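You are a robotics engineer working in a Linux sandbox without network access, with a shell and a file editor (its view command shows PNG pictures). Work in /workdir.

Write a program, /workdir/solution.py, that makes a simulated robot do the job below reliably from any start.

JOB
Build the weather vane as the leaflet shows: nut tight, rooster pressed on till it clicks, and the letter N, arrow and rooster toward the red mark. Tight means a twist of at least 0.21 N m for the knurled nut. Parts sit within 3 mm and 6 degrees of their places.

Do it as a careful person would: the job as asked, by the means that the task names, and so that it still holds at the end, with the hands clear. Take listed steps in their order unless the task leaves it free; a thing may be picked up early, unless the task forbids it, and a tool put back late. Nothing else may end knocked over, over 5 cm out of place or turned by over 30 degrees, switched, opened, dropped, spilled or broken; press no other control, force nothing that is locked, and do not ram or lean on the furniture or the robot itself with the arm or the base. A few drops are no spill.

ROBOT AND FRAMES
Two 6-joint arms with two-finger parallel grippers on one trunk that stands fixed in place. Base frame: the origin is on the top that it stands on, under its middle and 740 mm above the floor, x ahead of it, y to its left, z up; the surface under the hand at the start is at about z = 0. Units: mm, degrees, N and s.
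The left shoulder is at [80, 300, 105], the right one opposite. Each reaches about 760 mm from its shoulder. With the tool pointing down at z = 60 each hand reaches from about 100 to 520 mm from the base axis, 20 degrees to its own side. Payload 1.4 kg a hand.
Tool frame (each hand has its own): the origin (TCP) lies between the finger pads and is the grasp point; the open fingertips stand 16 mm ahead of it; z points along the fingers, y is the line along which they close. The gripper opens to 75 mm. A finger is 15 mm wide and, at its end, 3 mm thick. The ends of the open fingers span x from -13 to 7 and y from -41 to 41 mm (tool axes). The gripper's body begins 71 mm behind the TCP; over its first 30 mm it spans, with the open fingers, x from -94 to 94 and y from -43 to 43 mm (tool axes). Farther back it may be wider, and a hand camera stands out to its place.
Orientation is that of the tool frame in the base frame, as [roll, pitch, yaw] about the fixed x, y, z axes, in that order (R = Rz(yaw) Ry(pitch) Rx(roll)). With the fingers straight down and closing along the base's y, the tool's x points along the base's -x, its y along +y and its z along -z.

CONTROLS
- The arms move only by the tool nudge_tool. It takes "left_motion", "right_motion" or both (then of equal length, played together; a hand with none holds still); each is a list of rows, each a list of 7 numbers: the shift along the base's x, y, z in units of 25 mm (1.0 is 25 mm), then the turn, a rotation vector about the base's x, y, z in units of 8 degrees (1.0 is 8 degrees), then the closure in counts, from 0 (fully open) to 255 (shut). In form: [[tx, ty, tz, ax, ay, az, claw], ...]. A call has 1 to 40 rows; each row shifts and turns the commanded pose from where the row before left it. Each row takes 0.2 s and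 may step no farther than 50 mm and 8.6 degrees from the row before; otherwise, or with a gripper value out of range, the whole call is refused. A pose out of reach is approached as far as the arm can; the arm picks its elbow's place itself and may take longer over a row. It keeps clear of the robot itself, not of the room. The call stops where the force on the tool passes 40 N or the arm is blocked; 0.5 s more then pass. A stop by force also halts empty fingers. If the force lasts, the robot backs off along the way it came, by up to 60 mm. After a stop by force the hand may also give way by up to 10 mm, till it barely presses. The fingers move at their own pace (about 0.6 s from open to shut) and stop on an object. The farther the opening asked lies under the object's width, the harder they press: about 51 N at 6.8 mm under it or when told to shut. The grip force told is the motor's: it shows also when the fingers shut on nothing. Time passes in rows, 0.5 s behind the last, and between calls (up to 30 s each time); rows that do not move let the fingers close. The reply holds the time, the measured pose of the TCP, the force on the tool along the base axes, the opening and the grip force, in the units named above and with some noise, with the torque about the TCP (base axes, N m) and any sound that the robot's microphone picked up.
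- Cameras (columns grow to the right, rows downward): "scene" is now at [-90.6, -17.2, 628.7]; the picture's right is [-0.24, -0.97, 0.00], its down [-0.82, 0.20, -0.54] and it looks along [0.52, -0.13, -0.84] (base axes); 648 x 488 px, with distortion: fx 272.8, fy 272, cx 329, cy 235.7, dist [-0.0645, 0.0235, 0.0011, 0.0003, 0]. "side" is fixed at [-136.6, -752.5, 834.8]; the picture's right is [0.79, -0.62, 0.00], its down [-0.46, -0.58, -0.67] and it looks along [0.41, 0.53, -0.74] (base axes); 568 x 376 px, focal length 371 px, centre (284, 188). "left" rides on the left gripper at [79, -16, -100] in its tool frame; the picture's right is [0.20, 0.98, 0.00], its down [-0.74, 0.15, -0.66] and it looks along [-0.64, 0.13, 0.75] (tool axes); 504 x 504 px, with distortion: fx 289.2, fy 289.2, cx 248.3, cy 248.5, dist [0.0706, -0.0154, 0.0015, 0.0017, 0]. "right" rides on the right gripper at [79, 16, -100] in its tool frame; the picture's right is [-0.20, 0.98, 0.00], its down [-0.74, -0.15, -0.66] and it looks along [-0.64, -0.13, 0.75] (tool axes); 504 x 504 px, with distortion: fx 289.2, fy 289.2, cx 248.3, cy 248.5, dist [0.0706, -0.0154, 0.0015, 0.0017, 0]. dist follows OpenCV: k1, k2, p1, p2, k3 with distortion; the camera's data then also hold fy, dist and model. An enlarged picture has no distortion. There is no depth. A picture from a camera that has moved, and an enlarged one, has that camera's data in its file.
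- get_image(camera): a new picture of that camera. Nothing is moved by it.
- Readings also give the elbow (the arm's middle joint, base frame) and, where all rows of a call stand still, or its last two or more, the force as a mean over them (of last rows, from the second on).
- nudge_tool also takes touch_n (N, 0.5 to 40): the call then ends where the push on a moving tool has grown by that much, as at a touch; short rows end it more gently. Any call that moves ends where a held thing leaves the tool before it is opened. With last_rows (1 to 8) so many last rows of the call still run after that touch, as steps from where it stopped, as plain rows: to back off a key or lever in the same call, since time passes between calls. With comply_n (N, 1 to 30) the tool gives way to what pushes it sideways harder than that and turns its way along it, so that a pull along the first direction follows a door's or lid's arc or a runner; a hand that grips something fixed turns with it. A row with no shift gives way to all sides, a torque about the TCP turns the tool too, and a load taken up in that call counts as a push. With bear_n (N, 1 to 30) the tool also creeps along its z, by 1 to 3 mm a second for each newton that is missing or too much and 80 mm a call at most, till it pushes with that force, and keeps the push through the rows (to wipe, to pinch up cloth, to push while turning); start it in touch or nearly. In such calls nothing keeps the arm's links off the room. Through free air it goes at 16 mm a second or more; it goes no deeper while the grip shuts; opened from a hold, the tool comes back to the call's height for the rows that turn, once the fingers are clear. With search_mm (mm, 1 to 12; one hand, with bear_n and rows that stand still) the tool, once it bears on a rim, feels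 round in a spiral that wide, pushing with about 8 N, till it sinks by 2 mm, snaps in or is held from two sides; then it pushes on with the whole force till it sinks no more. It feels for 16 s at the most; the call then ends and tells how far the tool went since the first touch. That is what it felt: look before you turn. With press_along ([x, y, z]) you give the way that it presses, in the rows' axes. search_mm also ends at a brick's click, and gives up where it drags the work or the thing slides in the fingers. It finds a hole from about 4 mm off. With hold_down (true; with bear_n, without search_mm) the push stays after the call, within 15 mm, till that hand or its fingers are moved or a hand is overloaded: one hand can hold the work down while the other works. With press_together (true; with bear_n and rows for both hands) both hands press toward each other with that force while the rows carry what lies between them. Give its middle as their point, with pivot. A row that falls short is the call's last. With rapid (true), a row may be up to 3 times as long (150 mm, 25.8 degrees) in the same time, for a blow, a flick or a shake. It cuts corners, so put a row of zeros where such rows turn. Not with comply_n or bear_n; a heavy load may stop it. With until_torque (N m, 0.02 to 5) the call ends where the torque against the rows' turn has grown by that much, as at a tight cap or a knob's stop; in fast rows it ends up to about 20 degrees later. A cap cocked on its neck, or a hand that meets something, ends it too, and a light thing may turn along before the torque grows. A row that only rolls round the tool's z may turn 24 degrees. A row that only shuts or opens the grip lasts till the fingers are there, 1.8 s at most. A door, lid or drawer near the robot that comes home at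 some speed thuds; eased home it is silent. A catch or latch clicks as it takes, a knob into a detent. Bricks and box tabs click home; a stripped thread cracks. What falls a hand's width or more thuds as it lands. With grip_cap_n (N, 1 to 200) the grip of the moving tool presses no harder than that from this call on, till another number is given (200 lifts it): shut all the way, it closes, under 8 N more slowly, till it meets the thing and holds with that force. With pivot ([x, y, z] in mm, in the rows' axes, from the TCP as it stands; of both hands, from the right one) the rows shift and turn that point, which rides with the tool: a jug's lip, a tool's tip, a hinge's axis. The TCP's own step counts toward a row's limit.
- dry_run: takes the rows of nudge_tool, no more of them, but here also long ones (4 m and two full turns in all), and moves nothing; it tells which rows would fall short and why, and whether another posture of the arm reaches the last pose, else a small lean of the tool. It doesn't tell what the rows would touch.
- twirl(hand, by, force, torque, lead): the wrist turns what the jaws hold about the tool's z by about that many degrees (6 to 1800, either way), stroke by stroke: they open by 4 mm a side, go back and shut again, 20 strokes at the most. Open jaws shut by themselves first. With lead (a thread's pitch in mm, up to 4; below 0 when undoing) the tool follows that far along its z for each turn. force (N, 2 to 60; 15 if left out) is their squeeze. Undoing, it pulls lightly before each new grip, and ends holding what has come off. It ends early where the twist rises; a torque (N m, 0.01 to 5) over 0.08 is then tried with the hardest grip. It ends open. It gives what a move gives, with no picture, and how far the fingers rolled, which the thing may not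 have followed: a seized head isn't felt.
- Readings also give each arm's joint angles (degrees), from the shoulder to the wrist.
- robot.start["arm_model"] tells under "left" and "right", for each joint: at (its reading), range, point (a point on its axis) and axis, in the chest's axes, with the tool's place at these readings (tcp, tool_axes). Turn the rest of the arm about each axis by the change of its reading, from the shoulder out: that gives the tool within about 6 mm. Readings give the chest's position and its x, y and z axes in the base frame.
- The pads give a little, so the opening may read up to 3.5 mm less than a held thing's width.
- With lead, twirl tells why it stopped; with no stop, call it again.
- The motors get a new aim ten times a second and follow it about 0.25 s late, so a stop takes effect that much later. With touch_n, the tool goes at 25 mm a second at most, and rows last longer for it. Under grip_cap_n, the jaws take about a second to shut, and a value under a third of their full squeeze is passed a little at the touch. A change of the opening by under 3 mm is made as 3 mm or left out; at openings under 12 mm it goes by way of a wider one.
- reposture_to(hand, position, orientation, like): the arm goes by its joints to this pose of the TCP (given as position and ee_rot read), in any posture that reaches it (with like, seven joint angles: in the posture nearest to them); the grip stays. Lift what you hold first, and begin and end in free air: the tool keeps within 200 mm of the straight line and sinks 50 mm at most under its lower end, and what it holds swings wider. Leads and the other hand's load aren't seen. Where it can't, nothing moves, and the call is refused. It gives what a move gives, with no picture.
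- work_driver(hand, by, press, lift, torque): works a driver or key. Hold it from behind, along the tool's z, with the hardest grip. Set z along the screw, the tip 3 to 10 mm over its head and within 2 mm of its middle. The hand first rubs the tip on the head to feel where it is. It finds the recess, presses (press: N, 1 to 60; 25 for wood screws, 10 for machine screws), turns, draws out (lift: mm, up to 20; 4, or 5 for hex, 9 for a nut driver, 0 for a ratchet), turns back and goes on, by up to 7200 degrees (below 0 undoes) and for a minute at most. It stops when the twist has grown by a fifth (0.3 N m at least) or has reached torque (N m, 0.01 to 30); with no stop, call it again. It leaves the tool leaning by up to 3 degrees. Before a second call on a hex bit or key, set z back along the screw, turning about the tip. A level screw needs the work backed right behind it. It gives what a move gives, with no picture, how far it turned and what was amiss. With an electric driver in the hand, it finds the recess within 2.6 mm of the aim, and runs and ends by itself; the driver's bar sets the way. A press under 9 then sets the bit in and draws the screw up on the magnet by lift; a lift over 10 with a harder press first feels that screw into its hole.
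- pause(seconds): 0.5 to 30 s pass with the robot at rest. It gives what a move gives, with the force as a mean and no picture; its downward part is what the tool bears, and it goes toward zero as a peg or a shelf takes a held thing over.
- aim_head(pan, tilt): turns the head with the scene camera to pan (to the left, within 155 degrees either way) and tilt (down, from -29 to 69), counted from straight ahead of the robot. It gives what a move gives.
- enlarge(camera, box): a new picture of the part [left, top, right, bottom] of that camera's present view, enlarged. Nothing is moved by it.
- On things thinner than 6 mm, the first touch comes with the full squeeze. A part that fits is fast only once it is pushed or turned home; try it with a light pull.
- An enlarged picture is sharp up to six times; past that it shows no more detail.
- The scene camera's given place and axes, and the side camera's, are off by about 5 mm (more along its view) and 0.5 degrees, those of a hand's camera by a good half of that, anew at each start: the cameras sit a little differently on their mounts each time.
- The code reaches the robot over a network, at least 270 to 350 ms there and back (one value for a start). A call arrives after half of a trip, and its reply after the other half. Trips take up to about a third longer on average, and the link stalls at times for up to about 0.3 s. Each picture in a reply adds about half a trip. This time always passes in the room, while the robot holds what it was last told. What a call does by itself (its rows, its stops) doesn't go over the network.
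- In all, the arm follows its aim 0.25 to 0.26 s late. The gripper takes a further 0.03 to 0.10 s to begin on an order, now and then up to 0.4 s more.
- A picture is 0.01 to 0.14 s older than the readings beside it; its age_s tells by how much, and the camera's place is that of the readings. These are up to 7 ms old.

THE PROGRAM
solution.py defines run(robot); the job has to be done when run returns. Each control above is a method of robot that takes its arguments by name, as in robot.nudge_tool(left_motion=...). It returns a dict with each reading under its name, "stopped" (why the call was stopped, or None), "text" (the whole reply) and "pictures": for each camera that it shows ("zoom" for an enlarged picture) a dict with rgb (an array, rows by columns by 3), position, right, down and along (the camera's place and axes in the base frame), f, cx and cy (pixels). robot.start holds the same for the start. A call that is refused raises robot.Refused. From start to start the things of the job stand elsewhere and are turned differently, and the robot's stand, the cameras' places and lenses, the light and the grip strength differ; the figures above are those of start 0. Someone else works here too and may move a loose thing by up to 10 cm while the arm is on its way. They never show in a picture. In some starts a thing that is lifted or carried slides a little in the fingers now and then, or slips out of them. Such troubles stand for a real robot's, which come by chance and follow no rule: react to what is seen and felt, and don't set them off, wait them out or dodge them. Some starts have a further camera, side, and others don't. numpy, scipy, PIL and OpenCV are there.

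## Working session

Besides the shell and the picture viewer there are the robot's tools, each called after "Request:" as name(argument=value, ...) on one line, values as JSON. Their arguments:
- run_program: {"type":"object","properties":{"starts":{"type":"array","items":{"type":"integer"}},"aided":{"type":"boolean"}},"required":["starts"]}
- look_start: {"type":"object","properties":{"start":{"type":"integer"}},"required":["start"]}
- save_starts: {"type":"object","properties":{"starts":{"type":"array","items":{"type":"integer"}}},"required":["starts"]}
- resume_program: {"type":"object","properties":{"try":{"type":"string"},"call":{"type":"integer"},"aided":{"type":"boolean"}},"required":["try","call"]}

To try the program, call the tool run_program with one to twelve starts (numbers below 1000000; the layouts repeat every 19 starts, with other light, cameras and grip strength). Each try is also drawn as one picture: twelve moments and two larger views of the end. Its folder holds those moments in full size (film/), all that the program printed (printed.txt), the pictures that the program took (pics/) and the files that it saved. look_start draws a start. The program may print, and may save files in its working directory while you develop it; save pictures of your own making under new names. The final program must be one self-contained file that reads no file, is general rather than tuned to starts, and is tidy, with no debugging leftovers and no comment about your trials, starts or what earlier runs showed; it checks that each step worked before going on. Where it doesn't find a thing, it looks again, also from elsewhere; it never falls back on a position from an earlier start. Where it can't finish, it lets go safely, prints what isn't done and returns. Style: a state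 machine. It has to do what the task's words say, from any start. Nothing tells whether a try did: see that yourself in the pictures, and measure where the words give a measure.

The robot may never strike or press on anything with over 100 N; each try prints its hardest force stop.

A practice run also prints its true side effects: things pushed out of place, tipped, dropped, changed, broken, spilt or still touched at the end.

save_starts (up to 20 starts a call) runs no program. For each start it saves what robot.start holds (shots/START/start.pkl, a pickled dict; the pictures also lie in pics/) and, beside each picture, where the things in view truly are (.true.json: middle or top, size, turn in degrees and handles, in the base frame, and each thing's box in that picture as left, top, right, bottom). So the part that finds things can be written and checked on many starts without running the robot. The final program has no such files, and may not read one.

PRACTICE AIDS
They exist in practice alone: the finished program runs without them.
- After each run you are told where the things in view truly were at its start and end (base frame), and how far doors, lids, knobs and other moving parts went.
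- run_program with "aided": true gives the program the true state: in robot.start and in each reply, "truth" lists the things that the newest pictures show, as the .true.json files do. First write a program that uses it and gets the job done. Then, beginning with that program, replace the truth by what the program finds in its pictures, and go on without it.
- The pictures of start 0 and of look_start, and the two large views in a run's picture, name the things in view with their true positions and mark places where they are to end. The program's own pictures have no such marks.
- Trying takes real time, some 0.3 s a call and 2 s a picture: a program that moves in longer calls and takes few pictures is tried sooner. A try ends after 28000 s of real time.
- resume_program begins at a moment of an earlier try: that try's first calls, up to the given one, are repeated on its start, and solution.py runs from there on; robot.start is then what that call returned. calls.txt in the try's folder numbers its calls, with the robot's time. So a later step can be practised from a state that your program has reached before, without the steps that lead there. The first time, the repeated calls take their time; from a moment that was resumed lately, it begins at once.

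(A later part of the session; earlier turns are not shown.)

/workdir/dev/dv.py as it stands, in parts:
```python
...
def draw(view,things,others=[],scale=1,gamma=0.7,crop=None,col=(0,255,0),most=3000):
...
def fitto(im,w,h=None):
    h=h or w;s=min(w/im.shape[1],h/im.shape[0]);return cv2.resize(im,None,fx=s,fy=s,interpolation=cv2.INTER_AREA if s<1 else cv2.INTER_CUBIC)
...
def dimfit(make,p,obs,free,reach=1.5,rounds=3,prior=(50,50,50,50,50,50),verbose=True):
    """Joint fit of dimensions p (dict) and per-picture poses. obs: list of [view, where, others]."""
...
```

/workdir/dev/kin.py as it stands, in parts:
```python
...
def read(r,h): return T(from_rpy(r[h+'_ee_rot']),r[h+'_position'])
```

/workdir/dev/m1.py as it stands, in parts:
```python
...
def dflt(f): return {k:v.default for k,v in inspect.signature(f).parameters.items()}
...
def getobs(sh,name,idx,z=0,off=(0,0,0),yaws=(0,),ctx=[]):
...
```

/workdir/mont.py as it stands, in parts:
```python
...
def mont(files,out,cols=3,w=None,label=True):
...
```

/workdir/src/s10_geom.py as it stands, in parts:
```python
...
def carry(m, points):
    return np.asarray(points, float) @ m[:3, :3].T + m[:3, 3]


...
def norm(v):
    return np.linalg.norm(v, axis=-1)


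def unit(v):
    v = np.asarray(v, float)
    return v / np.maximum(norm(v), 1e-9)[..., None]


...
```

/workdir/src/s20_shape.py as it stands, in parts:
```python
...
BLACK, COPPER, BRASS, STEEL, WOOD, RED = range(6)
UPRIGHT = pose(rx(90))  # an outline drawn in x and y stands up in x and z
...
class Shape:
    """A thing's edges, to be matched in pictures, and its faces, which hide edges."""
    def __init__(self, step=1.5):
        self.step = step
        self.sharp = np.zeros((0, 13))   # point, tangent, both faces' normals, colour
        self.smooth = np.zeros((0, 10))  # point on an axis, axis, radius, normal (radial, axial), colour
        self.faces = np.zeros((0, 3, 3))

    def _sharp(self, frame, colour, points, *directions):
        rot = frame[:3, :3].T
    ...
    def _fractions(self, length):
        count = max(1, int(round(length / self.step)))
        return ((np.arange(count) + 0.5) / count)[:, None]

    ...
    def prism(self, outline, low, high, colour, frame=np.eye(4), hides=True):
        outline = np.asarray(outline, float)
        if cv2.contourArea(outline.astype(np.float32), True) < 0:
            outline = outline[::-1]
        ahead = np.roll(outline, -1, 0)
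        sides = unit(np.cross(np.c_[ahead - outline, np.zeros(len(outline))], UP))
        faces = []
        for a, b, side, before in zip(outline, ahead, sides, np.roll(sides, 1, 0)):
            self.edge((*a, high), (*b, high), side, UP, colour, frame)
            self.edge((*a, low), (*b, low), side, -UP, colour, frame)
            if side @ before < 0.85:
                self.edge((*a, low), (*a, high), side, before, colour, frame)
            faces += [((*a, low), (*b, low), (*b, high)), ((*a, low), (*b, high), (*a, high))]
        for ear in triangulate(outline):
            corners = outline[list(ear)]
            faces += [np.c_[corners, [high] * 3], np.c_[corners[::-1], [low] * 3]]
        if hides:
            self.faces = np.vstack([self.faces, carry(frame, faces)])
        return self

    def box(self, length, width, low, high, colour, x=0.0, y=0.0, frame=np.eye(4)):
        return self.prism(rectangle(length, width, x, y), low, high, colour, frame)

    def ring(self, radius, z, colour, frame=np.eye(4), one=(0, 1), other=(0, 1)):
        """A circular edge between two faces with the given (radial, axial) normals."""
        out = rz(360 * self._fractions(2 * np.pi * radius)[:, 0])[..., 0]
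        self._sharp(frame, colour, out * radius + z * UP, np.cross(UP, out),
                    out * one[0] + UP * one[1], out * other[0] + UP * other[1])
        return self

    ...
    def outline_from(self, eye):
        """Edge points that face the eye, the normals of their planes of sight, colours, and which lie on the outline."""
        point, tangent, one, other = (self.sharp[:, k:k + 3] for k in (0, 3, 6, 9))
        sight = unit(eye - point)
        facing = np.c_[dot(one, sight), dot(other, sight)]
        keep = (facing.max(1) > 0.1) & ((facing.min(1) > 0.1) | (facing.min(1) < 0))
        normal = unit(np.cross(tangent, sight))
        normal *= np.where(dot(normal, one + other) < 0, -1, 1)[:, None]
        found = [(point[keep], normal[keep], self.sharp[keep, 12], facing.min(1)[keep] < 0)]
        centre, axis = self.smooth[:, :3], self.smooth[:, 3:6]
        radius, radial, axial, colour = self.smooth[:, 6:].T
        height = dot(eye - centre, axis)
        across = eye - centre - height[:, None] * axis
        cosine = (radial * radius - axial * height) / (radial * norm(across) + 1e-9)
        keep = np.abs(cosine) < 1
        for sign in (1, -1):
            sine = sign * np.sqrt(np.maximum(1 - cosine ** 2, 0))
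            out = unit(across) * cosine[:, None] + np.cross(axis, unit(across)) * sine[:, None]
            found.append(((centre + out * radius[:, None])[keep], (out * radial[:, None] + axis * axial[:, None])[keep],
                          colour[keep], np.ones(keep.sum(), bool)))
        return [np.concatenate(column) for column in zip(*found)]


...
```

View /workdir/v/a.png

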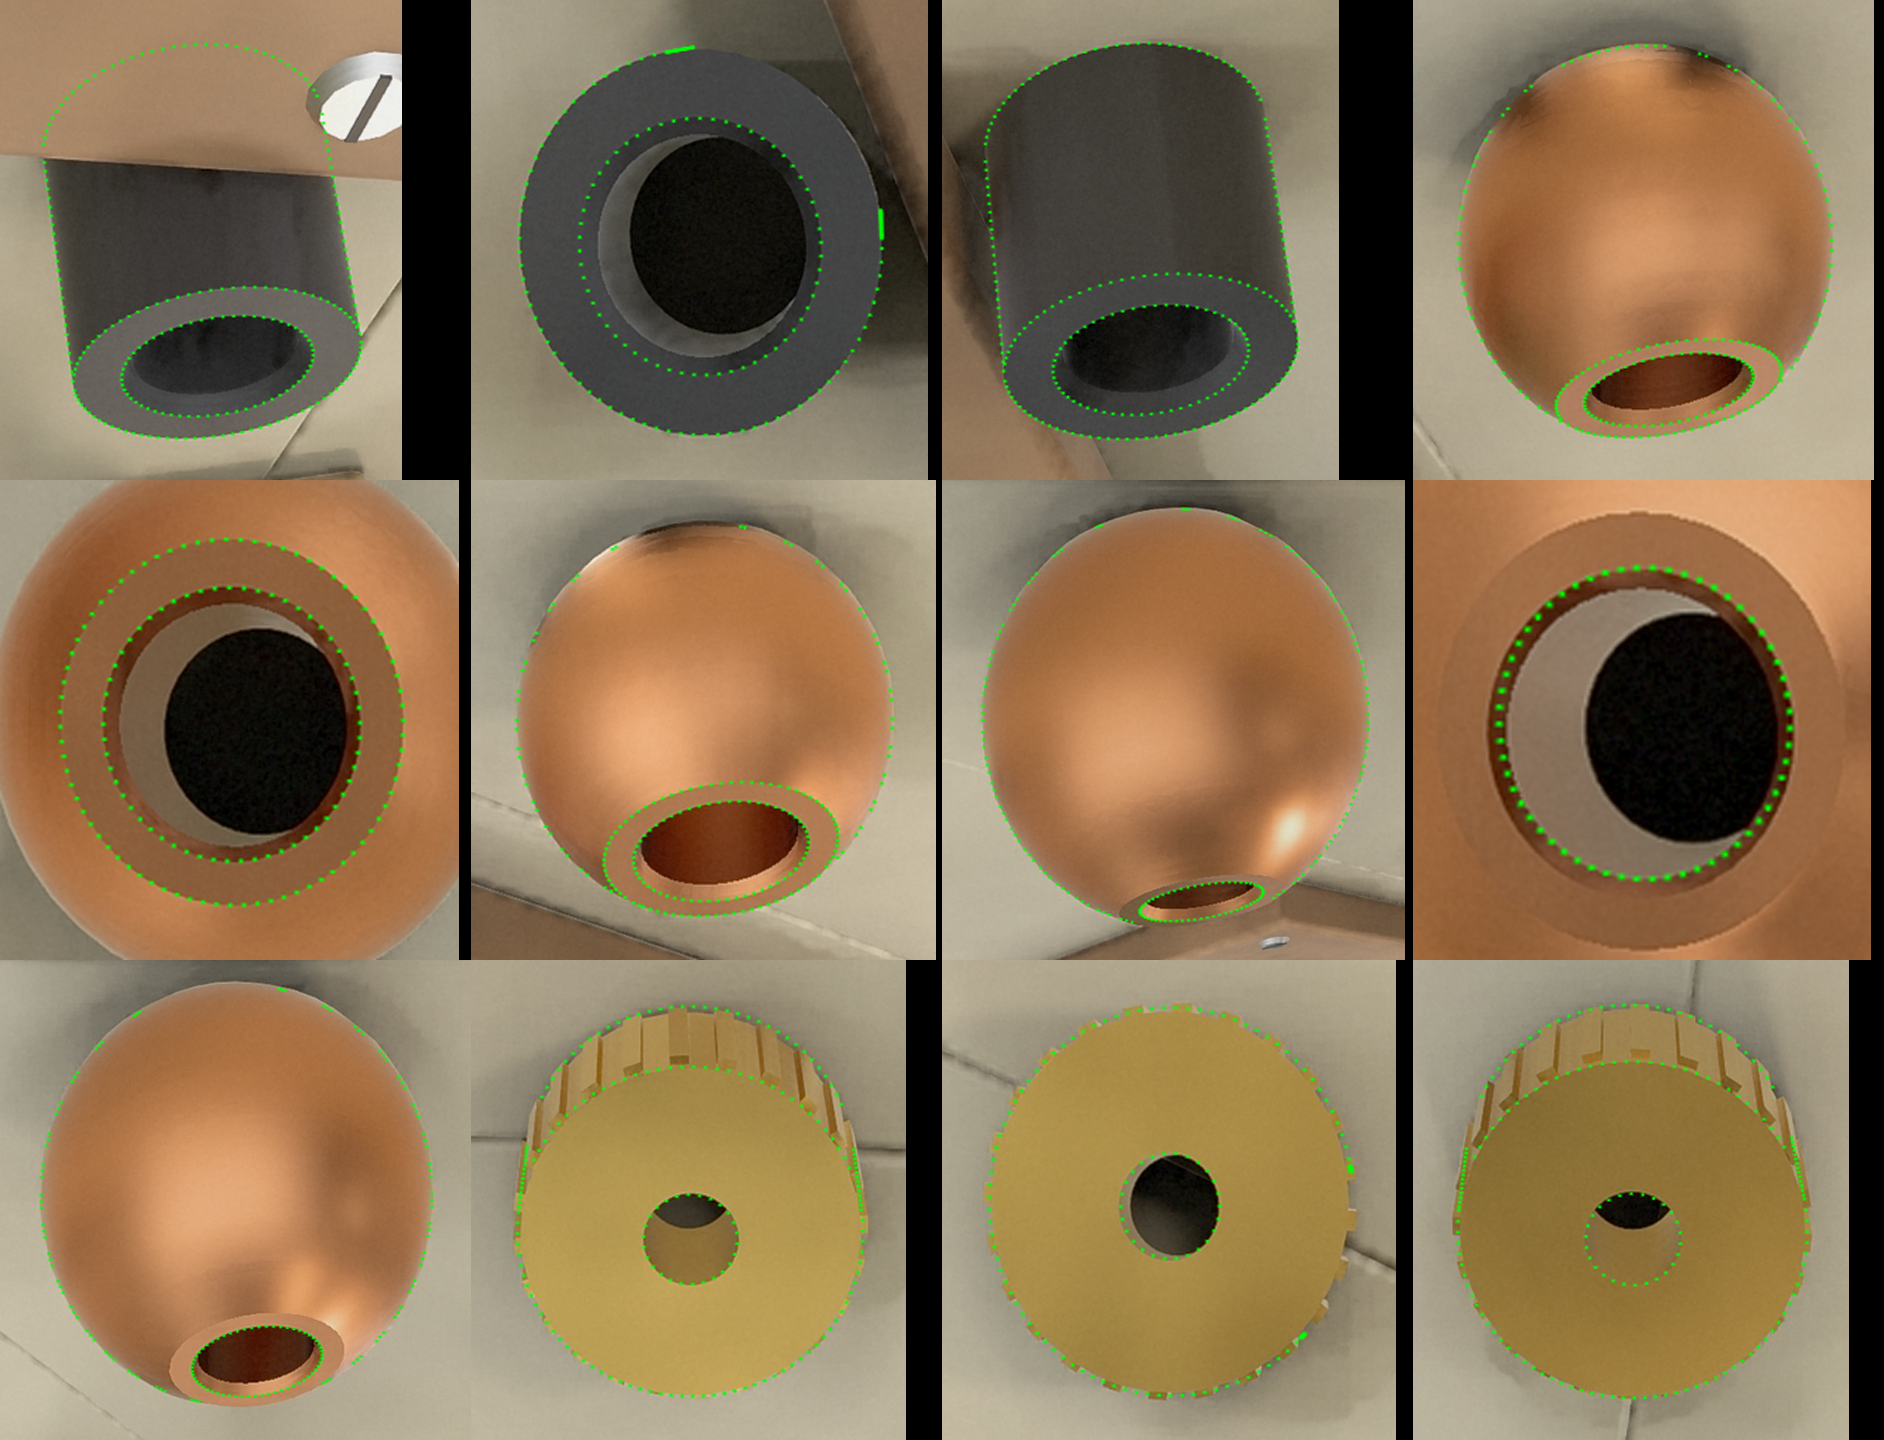

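View /workdir/v/b.png

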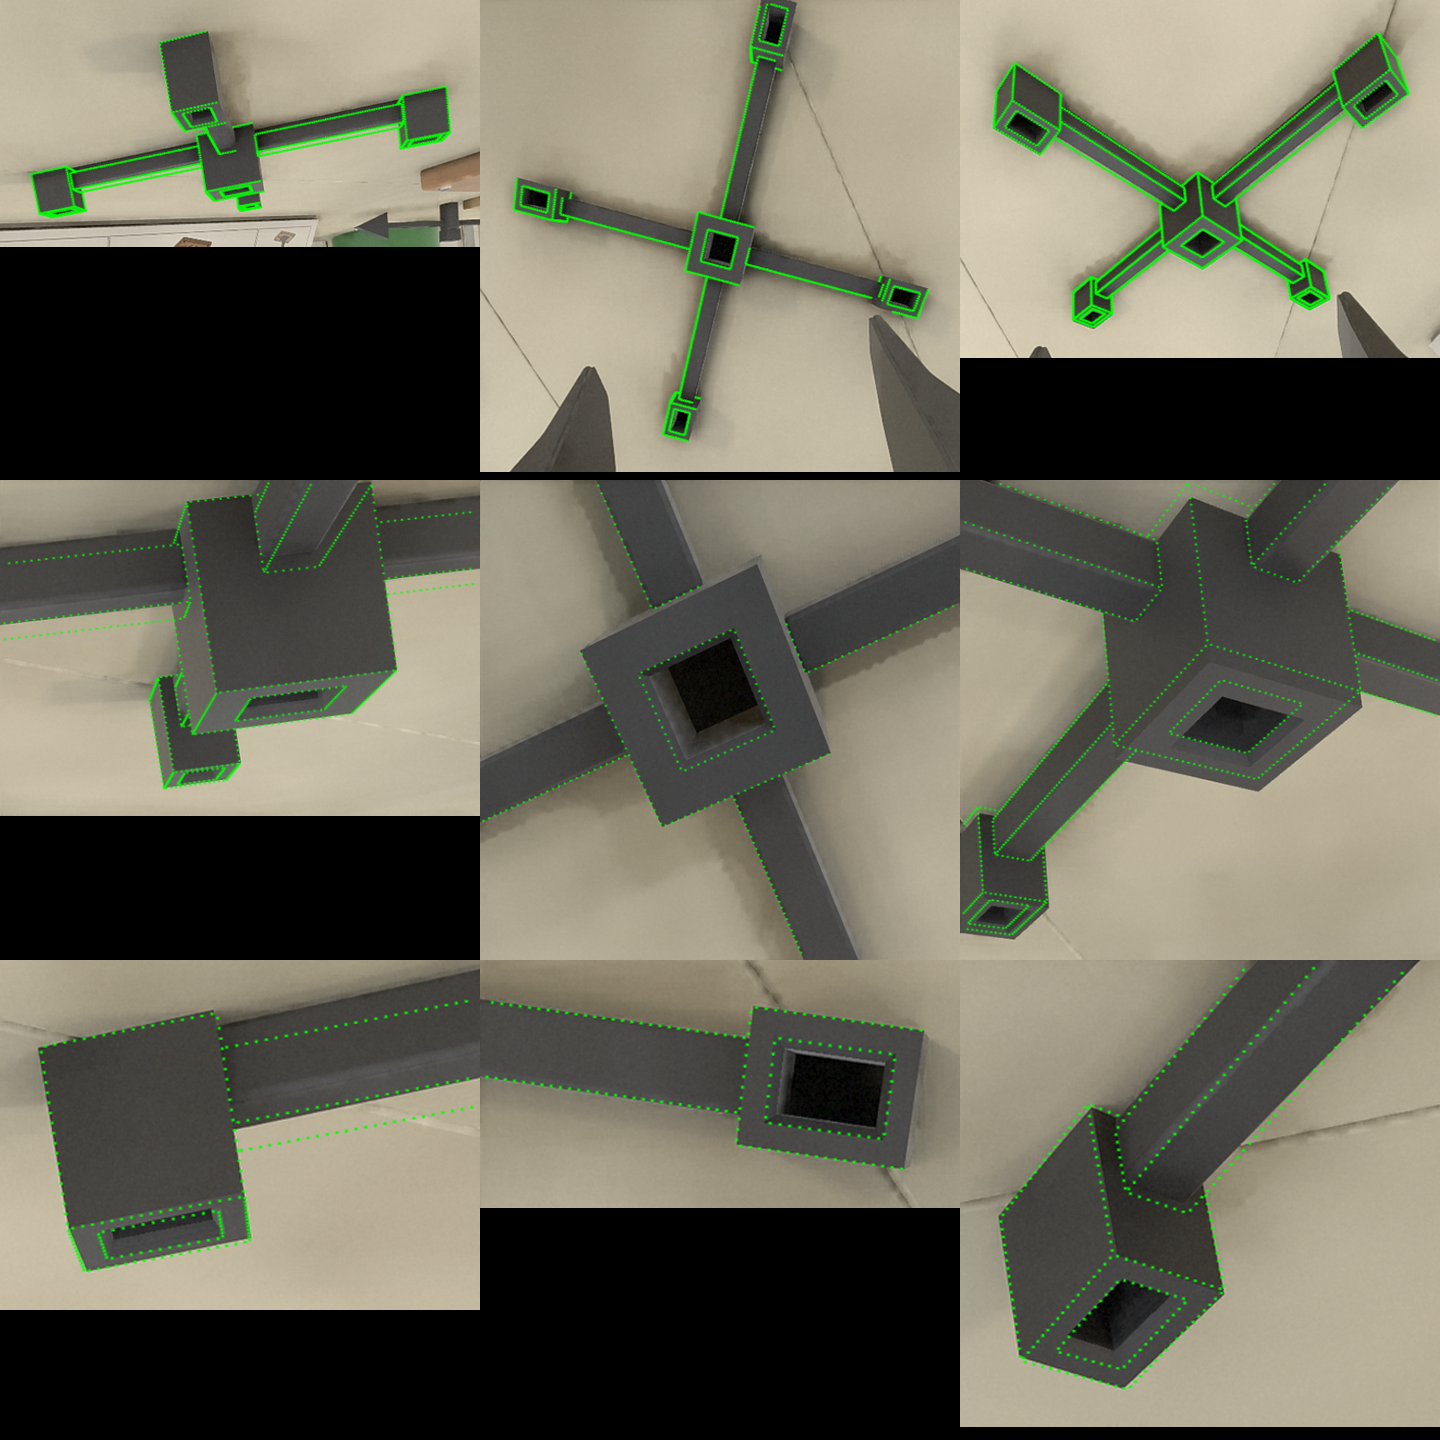

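View /workdir/v/c.png

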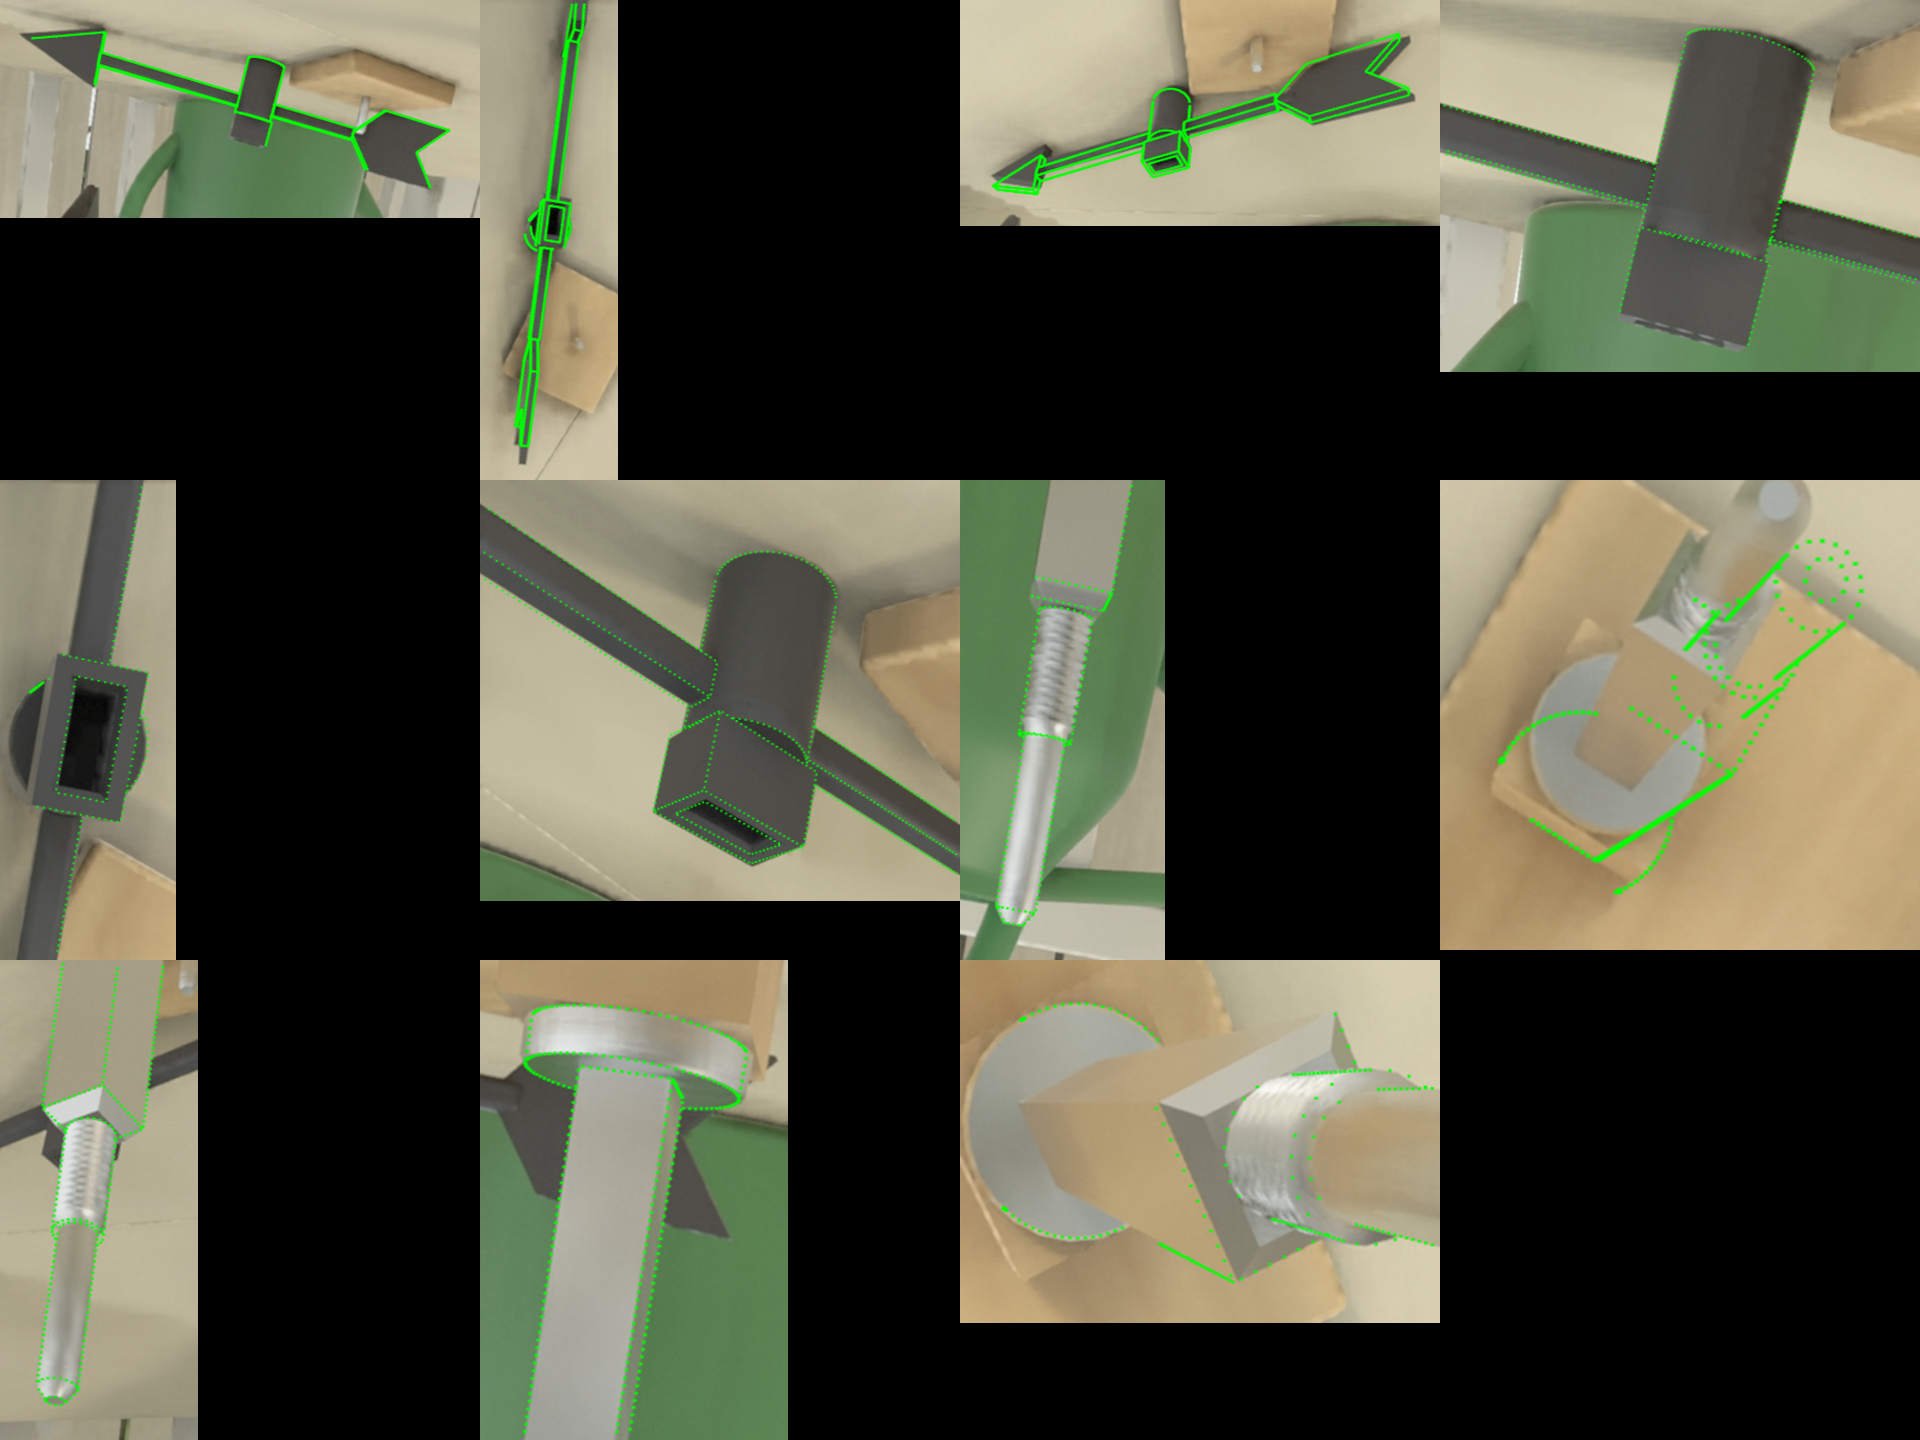

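```bash
cd /workdir && python3 - <<'E'
import re
s=open('src/s20_shape.py').read()
s=s.replace('''        self.faces = np.zeros((0, 3, 3))
''','''        self.faces = np.zeros((0, 3, 3))
        self.sphere = None
''')
s=s.replace('''        if hides:
            coarse = cv2.approxPolyDP(profile.astype(np.float32), 0.6, False)[:, 0]
            spokes = rz(np.linspace(0, 360, 13))[..., 0]
            grid = spokes * coarse[:, None, :1] + UP * coarse[:, None, 1:]
            a, b, c, d = grid[:-1, :-1], grid[:-1, 1:], grid[1:, 1:], grid[1:, :-1]
            faces = np.vstack([np.stack(corners, 2).reshape(-1, 3, 3) for corners in ((a, b, c), (a, c, d))])
            self.faces = np.vstack([self.faces, carry(frame, faces)])
        return self
''','''        return self._turned_faces(profile, frame) if hides else self

    def _turned_faces(self, profile, frame):
        spokes = rz(np.linspace(0, 360, 13))[..., 0]
        grid = spokes * profile[:, None, :1] + UP * profile[:, None, 1:]
        a, b, c, d = grid[:-1, :-1], grid[:-1, 1:], grid[1:, 1:], grid[1:, :-1]
        faces = np.vstack([np.stack(corners, 2).reshape(-1, 3, 3) for corners in ((a, b, c), (a, c, d))])
        self.faces = np.vstack([self.faces, carry(frame, faces)])
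        return self

    def ball(self, radius, height, colour):
        """A sphere with flat top and bottom."""
        self.sphere = radius, height / 2, colour
        angles = np.linspace(-1, 1, 6) * np.arcsin(height / 2 / radius)
        normals = np.c_[np.cos(angles), np.sin(angles)]
        profile = normals * radius + (0, height / 2)
        self.ring(*profile[0], colour, one=normals[0], other=(0, -1)).ring(*profile[-1], colour, one=normals[-1])
        return self._turned_faces(np.vstack([(0, 0), profile, (0, height)]), np.eye(4))
''')
s=s.replace('''        return [np.concatenate(column) for column in zip(*found)]
''','''        if self.sphere:
            radius, middle, colour = self.sphere
            sight, cosine = unit(eye - middle * UP), min(radius / norm(eye - middle * UP), 1)
            circle = rz(360 * self._fractions(2 * np.pi * radius)[:, 0])[..., 0][:, :2] @ np.linalg.svd(sight[None])[2][1:]
            normal = sight * cosine + circle * np.sqrt(1 - cosine ** 2)
            normal = normal[np.abs(normal[:, 2]) * radius < middle]
            found.append((normal * radius + middle * UP, normal, np.full(len(normal), colour), np.ones(len(normal), bool)))
        return [np.concatenate(column) for column in zip(*found)]
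''')
s=s.replace("keep = (facing.max(1) > 0.1) & ((facing.min(1) > 0.1) | (facing.min(1) < 0))","keep = (facing.max(1) > 0.03) & ((facing.min(1) > 0.03) | (facing.min(1) < 0))")
open('src/s20_shape.py','w').write(s)
E
cat > dev/m2.py <<'E'
from m1 import *
LET={'north':[(-15,6.4),(-12,5),(-9,6.4),(-9,31),(9.6,6.2),(12,5),(15,6.4),(15,41.6),(12,43),(9,41.6),(9,17),(-9.6,41.8),(-12,43),(-15,41.6)],
'east':[(-13,7.5),(-11.5,6),(13.6,6),(15,9),(13.6,12),(-7,12),(-7,21.5),(9.4,21.5),(10.7,24.5),(9.4,27.5),(-7,27.5),(-7,37),(13.6,37),(15,40),(13.6,43),(-11.5,43),(-13,41.5)],
'south':[(-14.6,13.8),(-14.6,10.4),(-7.1,4.8),(8.3,4.6),(15.1,11.9),(11.7,22.8),(-5.9,29.2),(-7.1,33),(-3.2,36.6),(4,36.6),(10.4,32.5),(13.5,33.7),(14.1,37),(6.5,42.5),(-6.1,42.6),(-13.7,35.5),(-10.4,24.2),(6.6,18.3),(8.3,13.8),(4.7,10.1),(-4.2,10.2),(-11.2,15.2)],
'west':[(-11.7,4.8),(-6,4.8),(0,21.7),(6.4,4.7),(11.9,4.7),(20.4,40.4),(17.6,42.5),(14.3,41.7),(8.4,17.4),(2.9,32.4),(-2.6,32.4),(-8.3,17.4),(-14.1,42.1),(-17.4,42.8),(-20,40.9)]}
def letter(n):
    def f(th=6.,bl=30.,bw=7.,bh=5.,dz=0.,dx=0.,k=1.): return Shape(1).box(bl,bw,0,bh,BRASS).prism(np.array(LET[n])*k+(dx,dz),-th/2,th/2,BRASS,UPRIGHT)
    return f
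px=lambda l:np.array([((a-541)*.1293,(833-b)*.1293) for a,b in l])
BODY=px([(500,653),(620,654),(737,578),(784,463),(779,440),(800,300),(802,220),(872,207),(797,167),(770,135),(705,142),(622,395),(465,413),(388,230),(280,104),(160,124),(83,229),(98,258),(130,263),(195,180),(250,170),(283,213),(267,231),(230,210),(210,210),(116,300),(89,408),(113,430),(147,425),(180,320),(219,283),(262,312),(262,335),(235,327),(218,335),(153,425),(152,526),(182,539),(212,526),(213,445),(243,403),(283,414),(360,516),(388,582)])
LEG=px([(500,653),(488,710),(503,798),(533,795),(519,708),(531,653)])
def rooster(th=6.,bl=26.,bw=8.,bh=4.5,dz=0.,dx=0.,k=1.,lt=6.):
    s=Shape(1.5).box(bl,bw,0,bh,COPPER).prism(BODY*k+(dx,dz),-th/2,th/2,COPPER,UPRIGHT)
    for o in (0,10): s.prism(LEG*k+(dx+o,dz),-lt/2,lt/2,COPPER,UPRIGHT)
    return s
def holder(L=250.,W=150.,H=11.,ms=32.,mh=43.,ll=30.,lw=24.,lh=25.5,rl=33.,rw=24.,rh=25.,rx_=-50.,y=45.,mx=80.):
    s=Shape(2).box(L,W,0,H,WOOD).box(ms,ms,H,mh,WOOD,mx,y).box(rl,rw,H,rh,WOOD,rx_,y)
    for x in (-90,-30,30,90): s.box(ll,lw,H,lh,WOOD,x,-y)
    return s
def large(R=28.,H=50.,h=9.): return Shape(1).ball(R,H,COPPER).ring(h,H,COPPER)
def small(R=20.,H=32.,h=9.): return Shape(1).ball(R,H,COPPER).ring(h,H,COPPER)
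if __name__=='__main__':
    ims=[]
    for f,name,idx,fixed,kw,p0 in [(large,'large copper ball',(6,7,8),['R'],{},{}),
        (cross,'compass cross',range(9,18),['r1','H'],{},dict(w=8,a0=0.3,a1=8,ew=13.5,hl=10.5,hw=6.5,rim=13)),(arrow,'vane arrow',(37,39,40,41,42),['T','t2'],dict(off=(-6,0,0),yaws=(0,)),dict(sw=6.5,x1=135,hh=16,th=4,H=31.8,bw=13.6,t0=64,tn=3)),
        (rooster,'copper rooster',(29,30,31),['k'],dict(z=26,off=(9.5,0,0)),{}),(holder,'letter holder',(43,44,45),['y'],{},{})]+[
        (letter(n),n+' letter',(21+2*k,22+2*k),['k'],dict(z=26),{}) for k,n in enumerate(('north','east','south','west'))]:
        p=dflt(f);p.update(p0);obs=getobs(f(**p),name,idx,**kw);print(name)
        p=dimfit(f,p,obs,[k for k in p if k not in fixed],rounds=5,reach=2.5 if f==holder else 1.2)
        ims+=[fitto(draw(o[0],[(f(**p),o[1])],o[2],1,crop=30),640 if f in(holder,rooster) else 400) for o in obs]
    mont(ims[17:23],'../v/a.png',3);mont(ims[23:]+ims[12:14]+ims[:1]+ims[8:9],'../v/b.png',4)
E
cd dev && time python3 m2.py
```

```text
large copper ball
{'H': (50.26, 0.04), 'h': (9.27, 0.05)} support [0.92 0.93 0.95 0.97]
compass cross
{'S': (24.76, 0.08), 'rim': (13.32, 0.13), 'w': (7.69, 0.04), 'a0': (0.27, 0.08), 'a1': (7.55, 0.06), 'r0': (76.41, 0.07), 'ew': (13.58, 0.07), 'e0': (-0.08, 0.1), 'e1': (17.95, 0.08), 'hl': (12.19, 0.13), 'hw': (7.68, 0.11)} support [0.82 0.84 0.88 0.93]
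vane arrow
{'R': (10.8, 0.05), 'H': (31.79, 0.08), 'bl': (21.67, 0.13), 'bw': (13.63, 0.12), 'hl': (16.49, 0.19), 'hw': (8.62, 0.2), 's0': (21.13, 0.07), 's1': (27.45, 0.06), 'sw': (6.06, 0.08), 'x0': (91.93, 0.39), 'x1': (138.86, 1.74), 'hh': (17.05, 0.66), 'zc': (24.25, 0.24), 'th': (0.32, 1.16), 't0': (64.8, 2.19), 't1': (77.78, 0.65), 't3': (105.93, 0.87), 'tt': (18.77, 0.16), 'tn': (3.68, 2.59)} support [0.32 0.67 0.8  0.87]
copper rooster
{'th': (6.06, 0.07), 'bl': (25.71, 0.35), 'bw': (7.72, 0.32), 'bh': (4.66, 0.22), 'dz': (-0.1, 0.23), 'dx': (-0.16, 0.19), 'lt': (4.63, 0.28)} support [0.55 0.6  0.66 0.68]
letter holder
{'L': (248.98, 0.36), 'W': (149.62, 0.26), 'H': (11.29, 0.27), 'ms': (30.65, 0.27), 'mh': (45.76, 0.58), 'll': (31.24, 0.24), 'lw': (23.53, 0.19), 'lh': (25.72, 0.37), 'rl': (33.45, 0.47), 'rw': (23.7, 0.49), 'rh': (21.91, 0.57), 'rx_': (-50.89, 0.26), 'mx': (78.85, 0.31)} support [0.34 0.39 0.44 0.59]
north letter
{'th': (5.86, 0.13), 'bl': (29.73, 0.22), 'bw': (6.65, 0.21), 'bh': (4.83, 0.11), 'dz': (-0.71, 0.13), 'dx': (-0.0, 0.12)} support [0.87 0.88 0.89 0.91]
east letter
{'th': (6.11, 0.12), 'bl': (30.05, 0.18), 'bw': (6.27, 0.32), 'bh': (5.0, 0.12), 'dz': (0.18, 0.14), 'dx': (-0.19, 0.1)} support [0.92 0.93 0.93 0.95]
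south letter
{'th': (5.66, 0.12), 'bl': (29.54, 0.17), 'bw': (6.52, 0.35), 'bh': (4.83, 0.11), 'dz': (-0.18, 0.16), 'dx': (0.17, 0.12)} support [0.83 0.84 0.85 0.86]
west letter
{'th': (5.48, 0.15), 'bl': (29.94, 0.17), 'bw': (6.56, 0.21), 'bh': (4.85, 0.14), 'dz': (-0.05, 0.17), 'dx': (-0.05, 0.1)} support [0.84 0.85 0.87 0.9 ]
real	0m14.751s
user	0m11.375s
sys	0m0.329s
```

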